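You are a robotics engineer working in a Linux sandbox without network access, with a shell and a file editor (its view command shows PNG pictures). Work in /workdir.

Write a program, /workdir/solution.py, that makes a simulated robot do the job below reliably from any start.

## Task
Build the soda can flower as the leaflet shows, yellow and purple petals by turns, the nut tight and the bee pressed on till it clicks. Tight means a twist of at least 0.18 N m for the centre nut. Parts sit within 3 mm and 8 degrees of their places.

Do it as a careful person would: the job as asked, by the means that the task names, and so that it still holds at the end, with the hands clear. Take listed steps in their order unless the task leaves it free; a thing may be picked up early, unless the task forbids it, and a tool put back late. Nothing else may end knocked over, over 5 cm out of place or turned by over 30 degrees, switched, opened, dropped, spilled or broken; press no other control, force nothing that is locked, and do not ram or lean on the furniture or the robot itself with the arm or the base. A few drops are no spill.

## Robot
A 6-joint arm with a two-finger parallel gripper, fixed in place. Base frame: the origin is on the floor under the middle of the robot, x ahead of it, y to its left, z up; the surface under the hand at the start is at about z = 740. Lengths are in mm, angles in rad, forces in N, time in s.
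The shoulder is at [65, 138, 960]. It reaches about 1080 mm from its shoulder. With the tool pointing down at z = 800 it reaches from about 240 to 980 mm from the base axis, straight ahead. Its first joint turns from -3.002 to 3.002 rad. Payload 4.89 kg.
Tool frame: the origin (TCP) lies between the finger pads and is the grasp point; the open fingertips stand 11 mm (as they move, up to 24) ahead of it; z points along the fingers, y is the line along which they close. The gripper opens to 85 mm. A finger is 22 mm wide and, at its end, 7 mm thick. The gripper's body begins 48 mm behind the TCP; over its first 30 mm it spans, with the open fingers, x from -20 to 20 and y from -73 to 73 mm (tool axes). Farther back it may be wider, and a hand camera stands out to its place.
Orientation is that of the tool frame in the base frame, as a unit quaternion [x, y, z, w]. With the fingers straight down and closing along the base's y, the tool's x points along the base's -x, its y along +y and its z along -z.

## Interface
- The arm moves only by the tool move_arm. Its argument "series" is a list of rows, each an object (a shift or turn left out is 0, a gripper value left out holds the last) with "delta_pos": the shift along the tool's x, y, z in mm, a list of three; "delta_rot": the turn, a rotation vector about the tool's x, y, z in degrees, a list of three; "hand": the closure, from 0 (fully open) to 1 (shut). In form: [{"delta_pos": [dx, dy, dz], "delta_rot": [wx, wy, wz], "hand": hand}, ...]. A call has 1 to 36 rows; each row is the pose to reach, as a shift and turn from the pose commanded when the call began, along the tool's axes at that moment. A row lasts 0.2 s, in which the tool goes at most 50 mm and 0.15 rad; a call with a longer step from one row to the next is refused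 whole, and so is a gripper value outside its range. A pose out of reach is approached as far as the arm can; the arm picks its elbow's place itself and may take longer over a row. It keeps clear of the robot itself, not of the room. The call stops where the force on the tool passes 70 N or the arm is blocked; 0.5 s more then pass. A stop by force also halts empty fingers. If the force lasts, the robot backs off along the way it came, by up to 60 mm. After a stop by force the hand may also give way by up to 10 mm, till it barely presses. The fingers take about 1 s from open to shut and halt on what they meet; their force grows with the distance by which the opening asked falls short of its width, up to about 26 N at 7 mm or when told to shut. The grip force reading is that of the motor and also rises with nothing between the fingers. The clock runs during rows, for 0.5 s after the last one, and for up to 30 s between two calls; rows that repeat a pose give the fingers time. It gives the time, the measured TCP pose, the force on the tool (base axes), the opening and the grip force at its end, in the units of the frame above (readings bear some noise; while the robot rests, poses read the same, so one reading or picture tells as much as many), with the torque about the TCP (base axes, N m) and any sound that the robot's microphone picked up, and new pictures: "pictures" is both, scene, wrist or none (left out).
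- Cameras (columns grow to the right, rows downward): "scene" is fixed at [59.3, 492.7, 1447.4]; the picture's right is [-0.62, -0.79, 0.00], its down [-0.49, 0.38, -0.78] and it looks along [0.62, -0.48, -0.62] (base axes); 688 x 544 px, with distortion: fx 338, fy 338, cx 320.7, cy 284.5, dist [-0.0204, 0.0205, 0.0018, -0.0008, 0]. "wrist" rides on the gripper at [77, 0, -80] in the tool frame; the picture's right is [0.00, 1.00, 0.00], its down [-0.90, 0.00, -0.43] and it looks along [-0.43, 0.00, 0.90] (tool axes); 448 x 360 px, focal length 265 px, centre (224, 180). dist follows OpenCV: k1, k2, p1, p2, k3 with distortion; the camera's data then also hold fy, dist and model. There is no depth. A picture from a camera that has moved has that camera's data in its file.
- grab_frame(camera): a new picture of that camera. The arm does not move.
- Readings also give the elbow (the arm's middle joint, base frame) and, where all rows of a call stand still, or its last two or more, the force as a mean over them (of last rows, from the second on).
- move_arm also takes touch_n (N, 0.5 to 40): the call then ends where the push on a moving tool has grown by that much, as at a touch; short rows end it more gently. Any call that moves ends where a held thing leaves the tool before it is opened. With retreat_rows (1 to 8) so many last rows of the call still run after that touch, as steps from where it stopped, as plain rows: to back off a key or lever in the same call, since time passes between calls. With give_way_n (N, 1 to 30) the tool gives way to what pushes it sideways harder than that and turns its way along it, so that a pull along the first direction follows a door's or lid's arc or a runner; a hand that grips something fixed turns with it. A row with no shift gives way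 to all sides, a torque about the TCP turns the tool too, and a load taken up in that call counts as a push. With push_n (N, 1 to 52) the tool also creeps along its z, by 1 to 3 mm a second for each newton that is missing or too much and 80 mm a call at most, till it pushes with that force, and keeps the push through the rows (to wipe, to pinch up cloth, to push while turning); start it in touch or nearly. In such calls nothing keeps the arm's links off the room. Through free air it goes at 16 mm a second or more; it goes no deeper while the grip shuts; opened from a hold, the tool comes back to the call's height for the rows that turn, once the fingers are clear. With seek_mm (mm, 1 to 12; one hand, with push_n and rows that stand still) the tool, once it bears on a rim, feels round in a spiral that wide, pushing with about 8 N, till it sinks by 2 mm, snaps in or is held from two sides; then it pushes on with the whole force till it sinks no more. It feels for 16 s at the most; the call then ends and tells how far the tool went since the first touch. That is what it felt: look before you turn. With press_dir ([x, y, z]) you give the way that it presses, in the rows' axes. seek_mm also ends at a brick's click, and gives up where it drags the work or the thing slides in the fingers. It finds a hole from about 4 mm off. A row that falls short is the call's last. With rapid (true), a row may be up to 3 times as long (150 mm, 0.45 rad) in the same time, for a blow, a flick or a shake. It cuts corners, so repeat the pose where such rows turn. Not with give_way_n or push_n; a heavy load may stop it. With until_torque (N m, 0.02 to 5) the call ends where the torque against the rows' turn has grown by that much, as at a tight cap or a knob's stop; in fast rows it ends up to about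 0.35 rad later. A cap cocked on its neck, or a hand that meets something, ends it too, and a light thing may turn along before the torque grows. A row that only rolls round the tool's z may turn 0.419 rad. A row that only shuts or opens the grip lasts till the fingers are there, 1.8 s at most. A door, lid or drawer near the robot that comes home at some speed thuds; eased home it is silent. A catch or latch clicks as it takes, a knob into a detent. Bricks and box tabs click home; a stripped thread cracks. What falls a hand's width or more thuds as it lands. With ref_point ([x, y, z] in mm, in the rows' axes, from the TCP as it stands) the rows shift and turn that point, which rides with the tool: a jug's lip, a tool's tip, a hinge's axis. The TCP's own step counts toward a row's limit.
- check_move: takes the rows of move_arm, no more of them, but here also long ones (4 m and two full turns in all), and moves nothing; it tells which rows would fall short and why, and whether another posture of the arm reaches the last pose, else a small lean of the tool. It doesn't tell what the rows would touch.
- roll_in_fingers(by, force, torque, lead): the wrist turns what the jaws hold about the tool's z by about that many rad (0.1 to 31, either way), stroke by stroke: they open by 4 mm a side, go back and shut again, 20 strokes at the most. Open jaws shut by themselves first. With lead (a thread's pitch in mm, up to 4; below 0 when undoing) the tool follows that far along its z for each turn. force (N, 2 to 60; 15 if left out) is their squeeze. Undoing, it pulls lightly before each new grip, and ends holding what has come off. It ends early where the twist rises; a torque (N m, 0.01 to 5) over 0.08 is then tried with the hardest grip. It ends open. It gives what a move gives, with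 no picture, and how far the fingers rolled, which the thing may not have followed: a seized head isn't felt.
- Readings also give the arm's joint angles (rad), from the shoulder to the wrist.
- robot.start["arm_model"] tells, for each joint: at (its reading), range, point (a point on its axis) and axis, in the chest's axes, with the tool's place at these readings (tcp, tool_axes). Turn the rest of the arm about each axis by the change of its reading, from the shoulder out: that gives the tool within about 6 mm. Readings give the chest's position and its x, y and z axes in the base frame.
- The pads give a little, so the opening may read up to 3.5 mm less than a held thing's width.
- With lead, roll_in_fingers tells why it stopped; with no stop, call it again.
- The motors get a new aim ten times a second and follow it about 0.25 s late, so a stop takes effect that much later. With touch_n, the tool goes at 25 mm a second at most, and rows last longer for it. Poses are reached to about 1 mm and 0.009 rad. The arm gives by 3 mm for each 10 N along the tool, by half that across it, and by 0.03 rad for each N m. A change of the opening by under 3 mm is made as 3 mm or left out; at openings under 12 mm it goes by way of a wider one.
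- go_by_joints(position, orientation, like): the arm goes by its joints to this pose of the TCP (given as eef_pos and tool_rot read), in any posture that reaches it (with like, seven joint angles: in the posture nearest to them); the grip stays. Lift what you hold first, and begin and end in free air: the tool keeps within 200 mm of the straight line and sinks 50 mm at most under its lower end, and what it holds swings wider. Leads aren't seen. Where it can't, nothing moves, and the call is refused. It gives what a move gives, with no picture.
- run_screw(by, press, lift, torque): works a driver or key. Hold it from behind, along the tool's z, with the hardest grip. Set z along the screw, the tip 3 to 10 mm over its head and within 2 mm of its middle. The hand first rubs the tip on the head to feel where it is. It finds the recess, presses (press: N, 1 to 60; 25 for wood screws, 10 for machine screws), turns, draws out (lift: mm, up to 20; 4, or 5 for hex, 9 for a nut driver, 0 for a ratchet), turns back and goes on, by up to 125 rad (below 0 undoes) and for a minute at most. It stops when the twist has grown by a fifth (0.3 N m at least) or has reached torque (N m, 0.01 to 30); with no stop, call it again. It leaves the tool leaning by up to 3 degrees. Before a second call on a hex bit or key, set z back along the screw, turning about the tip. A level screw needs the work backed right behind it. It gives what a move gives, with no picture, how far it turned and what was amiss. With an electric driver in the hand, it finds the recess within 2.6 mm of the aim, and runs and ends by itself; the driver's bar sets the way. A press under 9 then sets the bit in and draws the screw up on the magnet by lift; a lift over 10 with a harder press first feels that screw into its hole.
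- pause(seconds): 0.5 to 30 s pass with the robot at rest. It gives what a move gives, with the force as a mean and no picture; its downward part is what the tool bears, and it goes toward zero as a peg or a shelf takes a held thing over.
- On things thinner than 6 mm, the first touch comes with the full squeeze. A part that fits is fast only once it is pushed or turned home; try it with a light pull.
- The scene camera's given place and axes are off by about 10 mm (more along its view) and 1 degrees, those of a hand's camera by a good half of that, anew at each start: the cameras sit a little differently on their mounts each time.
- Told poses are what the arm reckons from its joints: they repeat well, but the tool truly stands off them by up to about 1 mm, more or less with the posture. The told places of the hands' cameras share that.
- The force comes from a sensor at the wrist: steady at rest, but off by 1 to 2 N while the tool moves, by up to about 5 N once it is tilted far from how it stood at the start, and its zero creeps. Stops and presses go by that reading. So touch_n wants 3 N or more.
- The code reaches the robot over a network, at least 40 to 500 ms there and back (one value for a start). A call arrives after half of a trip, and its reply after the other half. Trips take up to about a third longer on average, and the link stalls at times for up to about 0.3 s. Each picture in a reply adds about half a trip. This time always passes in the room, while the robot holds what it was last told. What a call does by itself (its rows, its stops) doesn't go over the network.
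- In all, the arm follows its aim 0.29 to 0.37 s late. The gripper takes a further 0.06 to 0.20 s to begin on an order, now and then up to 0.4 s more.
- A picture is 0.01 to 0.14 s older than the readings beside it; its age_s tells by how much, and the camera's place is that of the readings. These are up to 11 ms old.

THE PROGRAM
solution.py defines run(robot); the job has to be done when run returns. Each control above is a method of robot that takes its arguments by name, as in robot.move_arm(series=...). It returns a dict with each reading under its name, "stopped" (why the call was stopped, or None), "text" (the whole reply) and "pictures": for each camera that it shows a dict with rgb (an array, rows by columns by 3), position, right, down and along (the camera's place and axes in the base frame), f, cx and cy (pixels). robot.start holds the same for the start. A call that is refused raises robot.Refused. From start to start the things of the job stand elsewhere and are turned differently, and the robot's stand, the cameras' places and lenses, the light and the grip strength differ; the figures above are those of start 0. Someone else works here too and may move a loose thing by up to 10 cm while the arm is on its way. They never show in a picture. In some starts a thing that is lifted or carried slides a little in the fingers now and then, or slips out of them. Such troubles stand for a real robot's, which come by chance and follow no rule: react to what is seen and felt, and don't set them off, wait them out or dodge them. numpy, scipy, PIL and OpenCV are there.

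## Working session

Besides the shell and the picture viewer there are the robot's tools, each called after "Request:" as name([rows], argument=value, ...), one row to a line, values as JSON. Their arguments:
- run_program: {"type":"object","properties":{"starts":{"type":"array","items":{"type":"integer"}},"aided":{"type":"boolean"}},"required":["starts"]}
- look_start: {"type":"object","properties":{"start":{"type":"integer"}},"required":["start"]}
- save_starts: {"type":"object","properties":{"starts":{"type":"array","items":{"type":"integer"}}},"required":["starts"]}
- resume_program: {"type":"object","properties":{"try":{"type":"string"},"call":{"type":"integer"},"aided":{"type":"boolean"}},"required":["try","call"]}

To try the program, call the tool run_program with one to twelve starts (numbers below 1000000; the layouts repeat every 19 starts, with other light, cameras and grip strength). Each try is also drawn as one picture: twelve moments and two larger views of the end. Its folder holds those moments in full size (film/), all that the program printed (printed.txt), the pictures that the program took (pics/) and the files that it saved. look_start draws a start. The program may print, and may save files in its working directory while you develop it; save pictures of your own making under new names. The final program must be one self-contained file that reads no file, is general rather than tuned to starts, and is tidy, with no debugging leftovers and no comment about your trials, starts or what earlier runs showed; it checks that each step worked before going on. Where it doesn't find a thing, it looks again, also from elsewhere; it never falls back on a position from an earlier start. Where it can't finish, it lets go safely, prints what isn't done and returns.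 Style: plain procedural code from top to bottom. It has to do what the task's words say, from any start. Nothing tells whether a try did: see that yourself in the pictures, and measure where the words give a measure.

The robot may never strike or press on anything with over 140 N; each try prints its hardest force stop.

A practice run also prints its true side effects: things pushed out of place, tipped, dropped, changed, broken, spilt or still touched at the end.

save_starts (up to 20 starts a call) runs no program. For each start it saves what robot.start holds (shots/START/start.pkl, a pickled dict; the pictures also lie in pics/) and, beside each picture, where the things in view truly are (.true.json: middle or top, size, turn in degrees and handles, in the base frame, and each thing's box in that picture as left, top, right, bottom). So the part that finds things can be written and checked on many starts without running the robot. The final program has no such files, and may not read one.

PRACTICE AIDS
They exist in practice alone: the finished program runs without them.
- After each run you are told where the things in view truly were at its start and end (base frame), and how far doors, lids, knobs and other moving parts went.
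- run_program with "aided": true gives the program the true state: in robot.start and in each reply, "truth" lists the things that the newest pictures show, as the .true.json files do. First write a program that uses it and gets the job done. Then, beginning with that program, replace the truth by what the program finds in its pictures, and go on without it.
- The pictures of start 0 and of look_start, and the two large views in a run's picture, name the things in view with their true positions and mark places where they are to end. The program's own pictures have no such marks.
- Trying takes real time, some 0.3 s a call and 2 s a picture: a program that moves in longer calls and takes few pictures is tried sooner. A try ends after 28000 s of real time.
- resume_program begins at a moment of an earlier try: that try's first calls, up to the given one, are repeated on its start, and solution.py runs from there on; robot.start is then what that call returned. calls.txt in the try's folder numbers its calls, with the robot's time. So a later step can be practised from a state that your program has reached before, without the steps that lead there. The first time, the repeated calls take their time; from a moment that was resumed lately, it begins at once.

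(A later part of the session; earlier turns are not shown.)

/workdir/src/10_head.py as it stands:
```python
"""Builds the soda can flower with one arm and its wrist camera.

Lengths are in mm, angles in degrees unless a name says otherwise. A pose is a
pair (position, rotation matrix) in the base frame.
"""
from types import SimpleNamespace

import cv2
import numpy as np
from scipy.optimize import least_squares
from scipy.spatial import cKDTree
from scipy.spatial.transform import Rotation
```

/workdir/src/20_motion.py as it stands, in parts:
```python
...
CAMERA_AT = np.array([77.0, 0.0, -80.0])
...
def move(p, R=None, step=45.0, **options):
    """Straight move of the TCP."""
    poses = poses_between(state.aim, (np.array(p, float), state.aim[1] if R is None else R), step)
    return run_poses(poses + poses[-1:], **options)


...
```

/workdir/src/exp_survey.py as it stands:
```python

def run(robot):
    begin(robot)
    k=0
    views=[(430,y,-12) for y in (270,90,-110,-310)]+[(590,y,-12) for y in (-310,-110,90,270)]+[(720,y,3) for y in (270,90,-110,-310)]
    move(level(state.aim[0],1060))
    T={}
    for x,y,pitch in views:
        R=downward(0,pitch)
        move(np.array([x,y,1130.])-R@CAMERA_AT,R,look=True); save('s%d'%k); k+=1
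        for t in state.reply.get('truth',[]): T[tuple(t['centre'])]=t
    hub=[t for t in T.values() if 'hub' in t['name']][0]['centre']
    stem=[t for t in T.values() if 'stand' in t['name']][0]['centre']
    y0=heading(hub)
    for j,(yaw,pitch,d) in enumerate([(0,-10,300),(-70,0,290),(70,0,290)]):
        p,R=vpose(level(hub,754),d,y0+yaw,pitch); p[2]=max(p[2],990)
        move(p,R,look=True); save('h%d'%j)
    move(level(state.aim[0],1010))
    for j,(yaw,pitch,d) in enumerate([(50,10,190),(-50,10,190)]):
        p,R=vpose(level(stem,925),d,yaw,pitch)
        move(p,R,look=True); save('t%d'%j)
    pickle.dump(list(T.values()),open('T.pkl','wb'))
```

Request:
run_program(starts=[0,1,2,3,4,5,6,7,8,9], aided=true)

```text
start 0: the program ran to its end; ended at 43 s after 19 calls; force stops 0; side effects: none; picture: runs/015_start0/film.png
truly, at the start (base frame, mm): stem stand middle [643.0, -8.0, 837.0], turned 180.0 degrees; bamboo spacer middle [499.0, -87.0, 748.0], turned 174.0 degrees; collar with leaves middle [671.0, -193.0, 747.0], turned 175.0 degrees; bamboo spacer middle [621.0, -293.0, 748.0], turned -22.0 degrees; collar with leaves middle [786.0, -262.0, 747.0], turned -2.0 degrees; bamboo spacer middle [648.0, -128.0, 748.0], turned -71.0 degrees; five-pointed calyx middle [726.0, -428.0, 748.0], turned -70.0 degrees; slotted hub middle [498.0, -240.0, 753.0], turned -83.0 degrees; can bottom dome middle [488.0, -353.0, 748.0], turned 68.0 degrees; yellow petal middle [484.0, 287.0, 761.0], turned 16.0 degrees; yellow petal middle [495.0, 246.0, 761.0], turned 16.0 degrees; yellow petal middle [506.0, 206.0, 761.0], turned 16.0 degrees; yellow petal middle [518.0, 165.0, 761.0], turned 16.0 degrees; yellow petal middle [529.0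, 125.0, 761.0], turned 16.0 degrees; purple petal middle [862.0, 261.0, 743.0], turned -27.0 degrees; purple petal middle [679.0, 247.0, 761.0], turned 0.0 degrees
truly, at the end (base frame, mm): stem stand middle [643.0, -8.0, 837.0], turned 180.0 degrees; bamboo spacer middle [499.0, -87.0, 748.0], turned 174.0 degrees; collar with leaves middle [671.0, -193.0, 747.0], turned 175.0 degrees; bamboo spacer middle [621.0, -293.0, 748.0], turned -22.0 degrees; collar with leaves middle [786.0, -262.0, 747.0], turned -2.0 degrees; bamboo spacer middle [648.0, -128.0, 748.0], turned -71.0 degrees; five-pointed calyx middle [726.0, -428.0, 748.0], turned -70.0 degrees; slotted hub middle [498.0, -240.0, 753.0], turned -83.0 degrees; can bottom dome middle [488.0, -353.0, 748.0], turned 68.0 degrees; yellow petal middle [484.0, 287.0, 761.0], turned 16.0 degrees; yellow petal middle [495.0, 246.0, 761.0], turned 16.0 degrees; yellow petal middle [506.0, 206.0, 761.0], turned 16.0 degrees; yellow petal middle [518.0, 165.0, 761.0], turned 16.0 degrees; yellow petal middle [529.0, 125.0, 761.0], turned 16.0 degrees; purple petal middle [862.0, 261.0, 743.0], turned -27.0 degrees; purple petal middle [679.0, 247.0, 761.0], turned 0.0 degrees

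start 1: the program ran to its end; ended at 45 s after 19 calls; force stops 0; side effects: none; picture: runs/015_start1/film.png
truly, at the start (base frame, mm): stem stand middle [757.0, 24.0, 837.0], turned -44.0 degrees; bamboo spacer middle [787.0, -355.0, 748.0], turned -134.0 degrees; collar with leaves middle [830.0, -212.0, 747.0], turned -102.0 degrees; bamboo spacer middle [627.0, -75.0, 748.0], turned -7.0 degrees; collar with leaves middle [843.0, -377.0, 747.0], turned 82.0 degrees; bamboo spacer middle [520.0, -80.0, 748.0], turned 44.0 degrees; five-pointed calyx middle [992.0, -243.0, 748.0], turned 144.0 degrees; slotted hub middle [682.0, -197.0, 753.0], turned 86.0 degrees; can bottom dome middle [695.0, -339.0, 748.0], turned -79.0 degrees; yellow petal middle [640.0, 404.0, 754.0], turned -154.0 degrees; yellow petal middle [512.0, 327.0, 743.0], turned -158.0 degrees; yellow petal middle [654.0, 305.0, 761.0], turned 0.0 degrees; yellow petal middle [654.0, 263.0, 761.0], turned 0.0 degrees; yellow petal middle [542.0, 172.0, 743.0], turned 158.0 degrees; purple petal middle [812.0, 340.0, 761.0], turned -4.0 degrees; purple petal middle [809.0, 298.0, 761.0], turned -4.0 degrees
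truly, at the end (base frame, mm): stem stand middle [757.0, 24.0, 837.0], turned -44.0 degrees; bamboo spacer middle [787.0, -355.0, 748.0], turned -134.0 degrees; collar with leaves middle [830.0, -212.0, 747.0], turned -102.0 degrees; bamboo spacer middle [627.0, -75.0, 748.0], turned -7.0 degrees; collar with leaves middle [843.0, -377.0, 747.0], turned 82.0 degrees; bamboo spacer middle [520.0, -80.0, 748.0], turned 44.0 degrees; five-pointed calyx middle [992.0, -243.0, 748.0], turned 144.0 degrees; slotted hub middle [682.0, -197.0, 753.0], turned 86.0 degrees; can bottom dome middle [695.0, -339.0, 748.0], turned -79.0 degrees; yellow petal middle [640.0, 404.0, 754.0], turned -154.0 degrees; yellow petal middle [512.0, 327.0, 743.0], turned -158.0 degrees; yellow petal middle [654.0, 305.0, 761.0], turned 0.0 degrees; yellow petal middle [654.0, 263.0, 761.0], turned 0.0 degrees; yellow petal middle [542.0, 172.0, 743.0], turned 158.0 degrees; purple petal middle [812.0, 340.0, 761.0], turned -4.0 degrees; purple petal middle [809.0, 298.0, 761.0], turned -4.0 degrees

start 2: the program ran to its end; ended at 46 s after 19 calls; force stops 0; side effects: none; picture: runs/015_start2/film.png
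truly, at the start (base frame, mm): stem stand middle [771.0, -178.0, 837.0], turned -82.0 degrees; bamboo spacer middle [863.0, -432.0, 748.0], turned 68.0 degrees; collar with leaves middle [888.0, -79.0, 747.0], turned -99.0 degrees; bamboo spacer middle [838.0, -315.0, 748.0], turned -13.0 degrees; collar with leaves middle [912.0, -382.0, 747.0], turned -82.0 degrees; bamboo spacer middle [773.0, -316.0, 748.0], turned 135.0 degrees; five-pointed calyx middle [858.0, -569.0, 748.0], turned 60.0 degrees; slotted hub middle [746.0, -416.0, 753.0], turned -103.0 degrees; can bottom dome middle [549.0, -221.0, 748.0], turned 59.0 degrees; yellow petal middle [568.0, 217.0, 743.0], turned -178.0 degrees; yellow petal middle [704.0, 147.0, 761.0], turned 0.0 degrees; yellow petal middle [485.0, 71.0, 743.0], turned -166.0 degrees; yellow petal middle [704.0, 63.0, 761.0], turned 0.0 degrees; yellow petal middle [553.0, -103.0, 743.0], turned 179.0 degrees; purple petal middle [812.0, 219.0, 757.0], turned -25.0 degrees; purple petal middle [852.0, 169.0, 761.0], turned -1.0 degrees
truly, at the end (base frame, mm): stem stand middle [771.0, -178.0, 837.0], turned -82.0 degrees; bamboo spacer middle [863.0, -432.0, 748.0], turned 68.0 degrees; collar with leaves middle [888.0, -79.0, 747.0], turned -99.0 degrees; bamboo spacer middle [838.0, -315.0, 748.0], turned -13.0 degrees; collar with leaves middle [912.0, -382.0, 747.0], turned -82.0 degrees; bamboo spacer middle [773.0, -316.0, 748.0], turned 135.0 degrees; five-pointed calyx middle [858.0, -569.0, 748.0], turned 60.0 degrees; slotted hub middle [746.0, -416.0, 753.0], turned -103.0 degrees; can bottom dome middle [549.0, -221.0, 748.0], turned 59.0 degrees; yellow petal middle [568.0, 217.0, 743.0], turned -178.0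 degrees; yellow petal middle [704.0, 147.0, 761.0], turned 0.0 degrees; yellow petal middle [485.0, 71.0, 743.0], turned -166.0 degrees; yellow petal middle [704.0, 63.0, 761.0], turned 0.0 degrees; yellow petal middle [553.0, -103.0, 743.0], turned 179.0 degrees; purple petal middle [812.0, 219.0, 757.0], turned -25.0 degrees; purple petal middle [852.0, 169.0, 761.0], turned -1.0 degrees

start 3: the program ran to its end; ended at 43 s after 19 calls; force stops 0; side effects: none; picture: runs/015_start3/film.png
truly, at the start (base frame, mm): stem stand middle [695.0, -50.0, 837.0], turned -74.0 degrees; bamboo spacer middle [508.0, -329.0, 748.0], turned -118.0 degrees; collar with leaves middle [651.0, -455.0, 747.0], turned 82.0 degrees; bamboo spacer middle [506.0, -58.0, 748.0], turned 46.0 degrees; collar with leaves middle [908.0, -336.0, 747.0], turned 131.0 degrees; bamboo spacer middle [406.0, -132.0, 748.0], turned -35.0 degrees; five-pointed calyx middle [747.0, -381.0, 748.0], turned -133.0 degrees; slotted hub middle [617.0, -233.0, 753.0], turned -58.0 degrees; can bottom dome middle [521.0, -413.0, 748.0], turned 66.0 degrees; yellow petal middle [475.0, 252.0, 743.0], turned -159.0 degrees; yellow petal middle [604.0, 247.0, 761.0], turned 0.0 degrees; yellow petal middle [604.0, 205.0, 761.0], turned 0.0 degrees; yellow petal middle [429.0, 196.0, 743.0], turned 179.0 degrees; yellow petal middle [504.0, 68.0, 743.0], turned 4.0 degrees; purple petal middle [767.0, 284.0, 761.0], turned -1.0 degrees; purple petal middle [766.0, 242.0, 761.0], turned -1.0 degrees
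truly, at the end (base frame, mm): stem stand middle [695.0, -50.0, 837.0], turned -74.0 degrees; bamboo spacer middle [508.0, -329.0, 748.0], turned -118.0 degrees; collar with leaves middle [651.0, -455.0, 747.0], turned 82.0 degrees; bamboo spacer middle [506.0, -58.0, 748.0], turned 46.0 degrees; collar with leaves middle [908.0, -336.0, 747.0], turned 131.0 degrees; bamboo spacer middle [406.0, -132.0, 748.0], turned -35.0 degrees; five-pointed calyx middle [747.0, -381.0, 748.0], turned -133.0 degrees; slotted hub middle [617.0, -233.0, 753.0], turned -58.0 degrees; can bottom dome middle [521.0, -413.0, 748.0], turned 66.0 degrees; yellow petal middle [475.0, 252.0, 743.0], turned -159.0 degrees; yellow petal middle [604.0, 247.0, 761.0], turned 0.0 degrees; yellow petal middle [604.0, 205.0, 761.0], turned 0.0 degrees; yellow petal middle [429.0, 196.0, 743.0], turned 179.0 degrees; yellow petal middle [504.0, 68.0, 743.0], turned 4.0 degrees; purple petal middle [767.0, 284.0, 761.0], turned -1.0 degrees; purple petal middle [766.0, 242.0, 761.0], turned -1.0 degrees

start 4: the program ran to its end; ended at 48 s after 19 calls; force stops 0; side effects: none; picture: runs/015_start4/film.png
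truly, at the start (base frame, mm): stem stand middle [693.0, -144.0, 837.0], turned 83.0 degrees; bamboo spacer middle [532.0, -134.0, 748.0], turned -162.0 degrees; collar with leaves middle [301.0, -270.0, 747.0], turned 49.0 degrees; bamboo spacer middle [524.0, -38.0, 748.0], turned 160.0 degrees; collar with leaves middle [642.0, -391.0, 747.0], turned 92.0 degrees; bamboo spacer middle [485.0, -20.0, 748.0], turned 130.0 degrees; five-pointed calyx middle [779.0, -450.0, 748.0], turned -16.0 degrees; slotted hub middle [536.0, -324.0, 753.0], turned 83.0 degrees; can bottom dome middle [538.0, -476.0, 748.0], turned -124.0 degrees; yellow petal middle [572.0, 230.0, 761.0], turned -2.0 degrees; yellow petal middle [571.0, 188.0, 761.0], turned -2.0 degrees; yellow petal middle [569.0, 146.0, 761.0], turned -2.0 degrees; yellow petal middle [463.0, 79.0, 743.0], turned -109.0 degrees; yellow petal middle [567.0, 62.0, 761.0], turned -2.0 degrees; purple petal middle [761.0, 248.0, 743.0], turned 4.0 degrees; purple petal middle [679.0, 197.0, 761.0], turned 0.0 degrees
truly, at the end (base frame, mm): stem stand middle [693.0, -144.0, 837.0], turned 83.0 degrees; bamboo spacer middle [532.0, -134.0, 748.0], turned -162.0 degrees; collar with leaves middle [301.0, -270.0, 747.0], turned 49.0 degrees; bamboo spacer middle [524.0, -38.0, 748.0], turned 160.0 degrees; collar with leaves middle [642.0, -391.0, 747.0], turned 92.0 degrees; bamboo spacer middle [485.0, -20.0, 748.0], turned 130.0 degrees; five-pointed calyx middle [779.0, -450.0, 748.0], turned -16.0 degrees; slotted hub middle [536.0, -324.0, 753.0], turned 83.0 degrees; can bottom dome middle [538.0, -476.0, 748.0], turned -124.0 degrees; yellow petal middle [572.0, 230.0, 761.0], turned -2.0 degrees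; yellow petal middle [571.0, 188.0, 761.0], turned -2.0 degrees; yellow petal middle [569.0, 146.0, 761.0], turned -2.0 degrees; yellow petal middle [463.0, 79.0, 743.0], turned -109.0 degrees; yellow petal middle [567.0, 62.0, 761.0], turned -2.0 degrees; purple petal middle [761.0, 248.0, 743.0], turned 4.0 degrees; purple petal middle [679.0, 197.0, 761.0], turned 0.0 degrees

start 5: the program ran to its end; ended at 43 s after 19 calls; force stops 0; side effects: none; picture: runs/015_start5/film.png
truly, at the start (base frame, mm): stem stand middle [746.0, -55.0, 837.0], turned 93.0 degrees; bamboo spacer middle [538.0, -312.0, 748.0], turned 129.0 degrees; collar with leaves middle [432.0, -147.0, 747.0], turned 39.0 degrees; bamboo spacer middle [725.0, -388.0, 748.0], turned -31.0 degrees; collar with leaves middle [784.0, -336.0, 747.0], turned -172.0 degrees; bamboo spacer middle [946.0, -363.0, 748.0], turned 66.0 degrees; five-pointed calyx middle [680.0, -479.0, 748.0], turned 170.0 degrees; slotted hub middle [732.0, -215.0, 753.0], turned -35.0 degrees; can bottom dome middle [569.0, -375.0, 748.0], turned 107.0 degrees; yellow petal middle [483.0, 320.0, 743.0], turned 180.0 degrees; yellow petal middle [388.0, 174.0, 743.0], turned -125.0 degrees; yellow petal middle [604.0, 205.0, 761.0], turned 0.0 degrees; yellow petal middle [604.0, 163.0, 761.0], turned 0.0 degrees; yellow petal middle [538.0, 9.0, 743.0], turned -34.0 degrees; purple petal middle [640.0, 345.0, 736.0], turned 65.0 degrees; purple petal middle [781.0, 276.0, 761.0], turned 0.0 degrees
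truly, at the end (base frame, mm): stem stand middle [746.0, -55.0, 837.0], turned 93.0 degrees; bamboo spacer middle [538.0, -312.0, 748.0], turned 129.0 degrees; collar with leaves middle [432.0, -147.0, 747.0], turned 39.0 degrees; bamboo spacer middle [725.0, -388.0, 748.0], turned -31.0 degrees; collar with leaves middle [784.0, -336.0, 747.0], turned -172.0 degrees; bamboo spacer middle [946.0, -363.0, 748.0], turned 66.0 degrees; five-pointed calyx middle [680.0, -479.0, 748.0], turned 170.0 degrees; slotted hub middle [732.0, -215.0, 753.0], turned -35.0 degrees; can bottom dome middle [569.0, -375.0, 748.0], turned 107.0 degrees; yellow petal middle [483.0, 320.0, 743.0], turned 180.0 degrees; yellow petal middle [388.0, 174.0, 743.0], turned -125.0 degrees; yellow petal middle [604.0, 205.0, 761.0], turned 0.0 degrees; yellow petal middle [604.0, 163.0, 761.0], turned 0.0 degrees; yellow petal middle [538.0, 9.0, 743.0], turned -34.0 degrees; purple petal middle [640.0, 345.0, 736.0], turned 65.0 degrees; purple petal middle [781.0, 276.0, 761.0], turned 0.0 degrees

start 6: the program ran to its end; ended at 41 s after 19 calls; force stops 0; side effects: none; picture: runs/015_start6/film.png
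truly, at the start (base frame, mm): stem stand middle [648.0, -180.0, 837.0], turned 92.0 degrees; bamboo spacer middle [561.0, -431.0, 748.0], turned -9.0 degrees; collar with leaves middle [722.0, -337.0, 747.0], turned -89.0 degrees; bamboo spacer middle [427.0, -166.0, 748.0], turned -77.0 degrees; collar with leaves middle [856.0, -370.0, 747.0], turned -79.0 degrees; bamboo spacer middle [528.0, -159.0, 748.0], turned -115.0 degrees; five-pointed calyx middle [635.0, -533.0, 748.0], turned -90.0 degrees; slotted hub middle [553.0, -340.0, 753.0], turned -11.0 degrees; can bottom dome middle [436.0, -252.0, 748.0], turned -75.0 degrees; yellow petal middle [558.0, 257.0, 761.0], turned 1.0 degrees; yellow petal middle [559.0, 215.0, 761.0], turned 1.0 degrees; yellow petal middle [560.0, 173.0, 761.0], turned 1.0 degrees; yellow petal middle [575.0, -1.0, 743.0], turned 98.0 degrees; yellow petal middle [561.0, 89.0, 761.0], turned 1.0 degrees; purple petal middle [722.0, 270.0, 743.0], turned 173.0 degrees; purple petal middle [679.0, 197.0, 761.0], turned 0.0 degrees
truly, at the end (base frame, mm): stem stand middle [648.0, -180.0, 837.0], turned 92.0 degrees; bamboo spacer middle [561.0, -431.0, 748.0], turned -9.0 degrees; collar with leaves middle [722.0, -337.0, 747.0], turned -89.0 degrees; bamboo spacer middle [427.0, -166.0, 748.0], turned -77.0 degrees; collar with leaves middle [856.0, -370.0, 747.0], turned -79.0 degrees; bamboo spacer middle [528.0, -159.0, 748.0], turned -115.0 degrees; five-pointed calyx middle [635.0, -533.0, 748.0], turned -90.0 degrees; slotted hub middle [553.0, -340.0, 753.0], turned -11.0 degrees; can bottom dome middle [436.0, -252.0, 748.0], turned -75.0 degrees; yellow petal middle [558.0, 257.0, 761.0], turned 1.0 degrees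; yellow petal middle [559.0, 215.0, 761.0], turned 1.0 degrees; yellow petal middle [560.0, 173.0, 761.0], turned 1.0 degrees; yellow petal middle [575.0, -1.0, 743.0], turned 98.0 degrees; yellow petal middle [561.0, 89.0, 761.0], turned 1.0 degrees; purple petal middle [722.0, 270.0, 743.0], turned 173.0 degrees; purple petal middle [679.0, 197.0, 761.0], turned 0.0 degrees

start 7: the program ran to its end; ended at 47 s after 19 calls; force stops 0; side effects: none; picture: runs/015_start7/film.png
truly, at the start (base frame, mm): stem stand middle [663.0, -136.0, 837.0], turned -109.0 degrees; bamboo spacer middle [379.0, -249.0, 748.0], turned -44.0 degrees; collar with leaves middle [762.0, -383.0, 747.0], turned -90.0 degrees; bamboo spacer middle [852.0, -521.0, 748.0], turned 45.0 degrees; collar with leaves middle [852.0, -413.0, 747.0], turned -48.0 degrees; bamboo spacer middle [669.0, -612.0, 748.0], turned -122.0 degrees; five-pointed calyx middle [688.0, -536.0, 748.0], turned -73.0 degrees; slotted hub middle [628.0, -386.0, 753.0], turned -95.0 degrees; can bottom dome middle [592.0, -283.0, 748.0], turned 84.0 degrees; yellow petal middle [623.0, 211.0, 761.0], turned -5.0 degrees; yellow petal middle [619.0, 169.0, 761.0], turned -5.0 degrees; yellow petal middle [480.0, 155.0, 743.0], turned 151.0 degrees; yellow petal middle [611.0, 85.0, 761.0], turned -5.0 degrees; yellow petal middle [607.0, 43.0, 761.0], turned -5.0 degrees; purple petal middle [740.0, 212.0, 758.0], turned 146.0 degrees; purple petal middle [760.0, 158.0, 761.0], turned -3.0 degrees
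truly, at the end (base frame, mm): stem stand middle [663.0, -136.0, 837.0], turned -109.0 degrees; bamboo spacer middle [379.0, -249.0, 748.0], turned -44.0 degrees; collar with leaves middle [762.0, -383.0, 747.0], turned -90.0 degrees; bamboo spacer middle [852.0, -521.0, 748.0], turned 45.0 degrees; collar with leaves middle [852.0, -413.0, 747.0], turned -48.0 degrees; bamboo spacer middle [669.0, -612.0, 748.0], turned -122.0 degrees; five-pointed calyx middle [688.0, -536.0, 748.0], turned -73.0 degrees; slotted hub middle [628.0, -386.0, 753.0], turned -95.0 degrees; can bottom dome middle [592.0, -283.0, 748.0], turned 84.0 degrees; yellow petal middle [623.0, 211.0, 761.0], turned -5.0 degrees; yellow petal middle [619.0, 169.0, 761.0], turned -5.0 degrees; yellow petal middle [480.0, 155.0, 743.0], turned 151.0 degrees; yellow petal middle [611.0, 85.0, 761.0], turned -5.0 degrees; yellow petal middle [607.0, 43.0, 761.0], turned -5.0 degrees; purple petal middle [760.0, 158.0, 761.0], turned -3.0 degrees; purple petal middle [758.0, 116.0, 761.0], turned -3.0 degrees

start 8: the program ran to its end; ended at 46 s after 19 calls; force stops 0; side effects: none; picture: runs/015_start8/film.png
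truly, at the start (base frame, mm): stem stand middle [657.0, -150.0, 837.0], turned 91.0 degrees; bamboo spacer middle [450.0, -165.0, 748.0], turned 148.0 degrees; collar with leaves middle [792.0, -527.0, 747.0], turned -162.0 degrees; bamboo spacer middle [500.0, -326.0, 748.0], turned -83.0 degrees; collar with leaves middle [839.0, -411.0, 747.0], turned 0.0 degrees; bamboo spacer middle [377.0, -300.0, 748.0], turned 44.0 degrees; five-pointed calyx middle [563.0, -500.0, 748.0], turned -82.0 degrees; slotted hub middle [597.0, -332.0, 753.0], turned -100.0 degrees; can bottom dome middle [408.0, -79.0, 748.0], turned 156.0 degrees; yellow petal middle [376.0, 196.0, 743.0], turned 142.0 degrees; yellow petal middle [554.0, 197.0, 761.0], turned 0.0 degrees; yellow petal middle [457.0, 203.0, 743.0], turned 91.0 degrees; yellow petal middle [554.0, 113.0, 761.0], turned 0.0 degrees; yellow petal middle [447.0, 35.0, 743.0], turned -62.0 degrees; purple petal middle [663.0, 230.0, 761.0], turned 0.0 degrees; purple petal middle [663.0, 188.0, 761.0], turned 0.0 degrees
truly, at the end (base frame, mm): stem stand middle [657.0, -150.0, 837.0], turned 91.0 degrees; bamboo spacer middle [450.0, -165.0, 748.0], turned 148.0 degrees; collar with leaves middle [792.0, -527.0, 747.0], turned -162.0 degrees; bamboo spacer middle [500.0, -326.0, 748.0], turned -83.0 degrees; collar with leaves middle [839.0, -411.0, 747.0], turned 0.0 degrees; bamboo spacer middle [377.0, -300.0, 748.0], turned 44.0 degrees; five-pointed calyx middle [563.0, -500.0, 748.0], turned -82.0 degrees; slotted hub middle [597.0, -332.0, 753.0], turned -100.0 degrees; can bottom dome middle [408.0, -79.0, 748.0], turned 156.0 degrees; yellow petal middle [376.0, 196.0, 743.0], turned 142.0 degrees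; yellow petal middle [554.0, 197.0, 761.0], turned 0.0 degrees; yellow petal middle [457.0, 203.0, 743.0], turned 91.0 degrees; yellow petal middle [554.0, 113.0, 761.0], turned 0.0 degrees; yellow petal middle [447.0, 35.0, 743.0], turned -62.0 degrees; purple petal middle [663.0, 230.0, 761.0], turned 0.0 degrees; purple petal middle [663.0, 188.0, 761.0], turned 0.0 degrees

start 9: the program ran to its end; ended at 48 s after 19 calls; force stops 0; side effects: none; picture: runs/015_start9/film.png
truly, at the start (base frame, mm): stem stand middle [591.0, -205.0, 837.0], turned -31.0 degrees; bamboo spacer middle [431.0, -93.0, 748.0], turned 140.0 degrees; collar with leaves middle [635.0, -538.0, 747.0], turned 92.0 degrees; bamboo spacer middle [683.0, -450.0, 748.0], turned 3.0 degrees; collar with leaves middle [867.0, -348.0, 747.0], turned -86.0 degrees; bamboo spacer middle [734.0, -286.0, 748.0], turned -168.0 degrees; five-pointed calyx middle [830.0, -490.0, 748.0], turned 101.0 degrees; slotted hub middle [594.0, -372.0, 753.0], turned -92.0 degrees; can bottom dome middle [545.0, -526.0, 748.0], turned 78.0 degrees; yellow petal middle [537.0, 210.0, 754.0], turned -94.0 degrees; yellow petal middle [367.0, 153.0, 743.0], turned 84.0 degrees; yellow petal middle [554.0, 105.0, 761.0], turned 0.0 degrees; yellow petal middle [417.0, 41.0, 743.0], turned -47.0 degrees; yellow petal middle [554.0, 21.0, 761.0], turned 0.0 degrees; purple petal middle [672.0, 202.0, 761.0], turned -3.0 degrees; purple petal middle [670.0, 160.0, 761.0], turned -3.0 degrees
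truly, at the end (base frame, mm): stem stand middle [591.0, -205.0, 837.0], turned -31.0 degrees; bamboo spacer middle [431.0, -93.0, 748.0], turned 140.0 degrees; collar with leaves middle [635.0, -538.0, 747.0], turned 92.0 degrees; bamboo spacer middle [683.0, -450.0, 748.0], turned 3.0 degrees; collar with leaves middle [867.0, -348.0, 747.0], turned -86.0 degrees; bamboo spacer middle [734.0, -286.0, 748.0], turned -168.0 degrees; five-pointed calyx middle [830.0, -490.0, 748.0], turned 101.0 degrees; slotted hub middle [594.0, -372.0, 753.0], turned -92.0 degrees; can bottom dome middle [545.0, -526.0, 748.0], turned 78.0 degrees; yellow petal middle [537.0, 210.0, 754.0], turned -94.0 degrees; yellow petal middle [367.0, 153.0, 743.0], turned 84.0 degrees; yellow petal middle [554.0, 105.0, 761.0], turned 0.0 degrees; yellow petal middle [417.0, 41.0, 743.0], turned -47.0 degrees; yellow petal middle [554.0, 21.0, 761.0], turned 0.0 degrees; purple petal middle [672.0, 202.0, 761.0], turned -3.0 degrees; purple petal middle [670.0, 160.0, 761.0], turned -3.0 degrees
```

```bash
ls /workdir/runs
```

```text
002_start1
003_start0
004_start13
005_start13
006_start13
007_start13
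008_start13
009_start13
010_start13
011_start13
012_start13
013_start13
014_start13
015_start0
015_start1
015_start2
015_start3
015_start4
015_start5
015_start6
015_start7
015_start8
015_start9
```

```bash
cd /workdir && python3 - <<'E'
import json,glob,numpy as np
for s in range(19):
    T=json.load(open(glob.glob(f'shots/{s}/pics/*scene.true.json')[0]))['things']
    st=[t for t in T if 'stand' in t['name']]
    P=np.array([t['centre'] for t in T])
    print(s,st[0]['centre'][:2] if st else None,P.min(0)[:2],P.max(0)[:2],len(T))
E
python3 - <<'E'
import re
s=open('/workdir/src/exp_survey.py').read()
s=s.replace("views=[(430,y,-12) for y in (270,90,-110,-310)]+[(590,y,-12) for y in (-310,-110,90,270)]+[(720,y,3) for y in (270,90,-110,-310)]",
"views=[(410,y,-12) for y in (280,80,-120,-320,-520)]+[(570,y,-12) for y in (-520,-320,-120,80,280)]+[(690,280,3),(700,80,3),(700,-120,3),(690,-320,3),(660,-520,8)]")
s=s.replace("move(np.array([x,y,1130.])-R@CAMERA_AT,R,look=True); save","ok=move(np.array([x,y,1130.])-R@CAMERA_AT,R,look=True); ok or print('short',k); save")
open('/workdir/src/exp_survey.py','w').write(s)
E
cat src/10_head.py src/20_motion.py src/exp_util.py src/exp_survey.py > solution.py; rm -rf runs/015_*
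```

```text
0 [643.0, -8.0] [ 484. -428.] [862. 287.] 16
1 [757.0, 24.0] [ 512. -377.] [992. 404.] 16
2 [771.0, -178.0] [ 485. -569.] [912. 219.] 16
3 [695.0, -50.0] [ 406. -455.] [908. 284.] 16
4 [693.0, -144.0] [ 301. -476.] [779. 248.] 16
5 [746.0, -55.0] [ 388. -479.] [946. 345.] 16
6 [648.0, -180.0] [ 427. -533.] [856. 270.] 16
7 [663.0, -136.0] [ 379. -612.] [852. 212.] 16
8 [657.0, -150.0] [ 376. -527.] [839. 230.] 16
9 [591.0, -205.0] [ 367. -538.] [867. 210.] 16
10 [855.0, -119.0] [ 498. -571.] [903. 233.] 16
11 [476.0, -98.0] [ 371. -564.] [751. 266.] 16
12 [725.0, 13.0] [ 473. -345.] [964. 408.] 16
13 [593.0, -90.0] [ 351. -408.] [829. 294.] 16
14 [645.0, -33.0] [ 423. -387.] [945. 363.] 16
15 [769.0, -92.0] [ 410. -534.] [813. 224.] 16
16 [619.0, -229.0] [ 442. -510.] [924. 189.] 16
17 [761.0, -118.0] [ 475. -484.] [950. 240.] 16
18 [717.0, -10.0] [ 456. -466.] [952. 372.] 16
```

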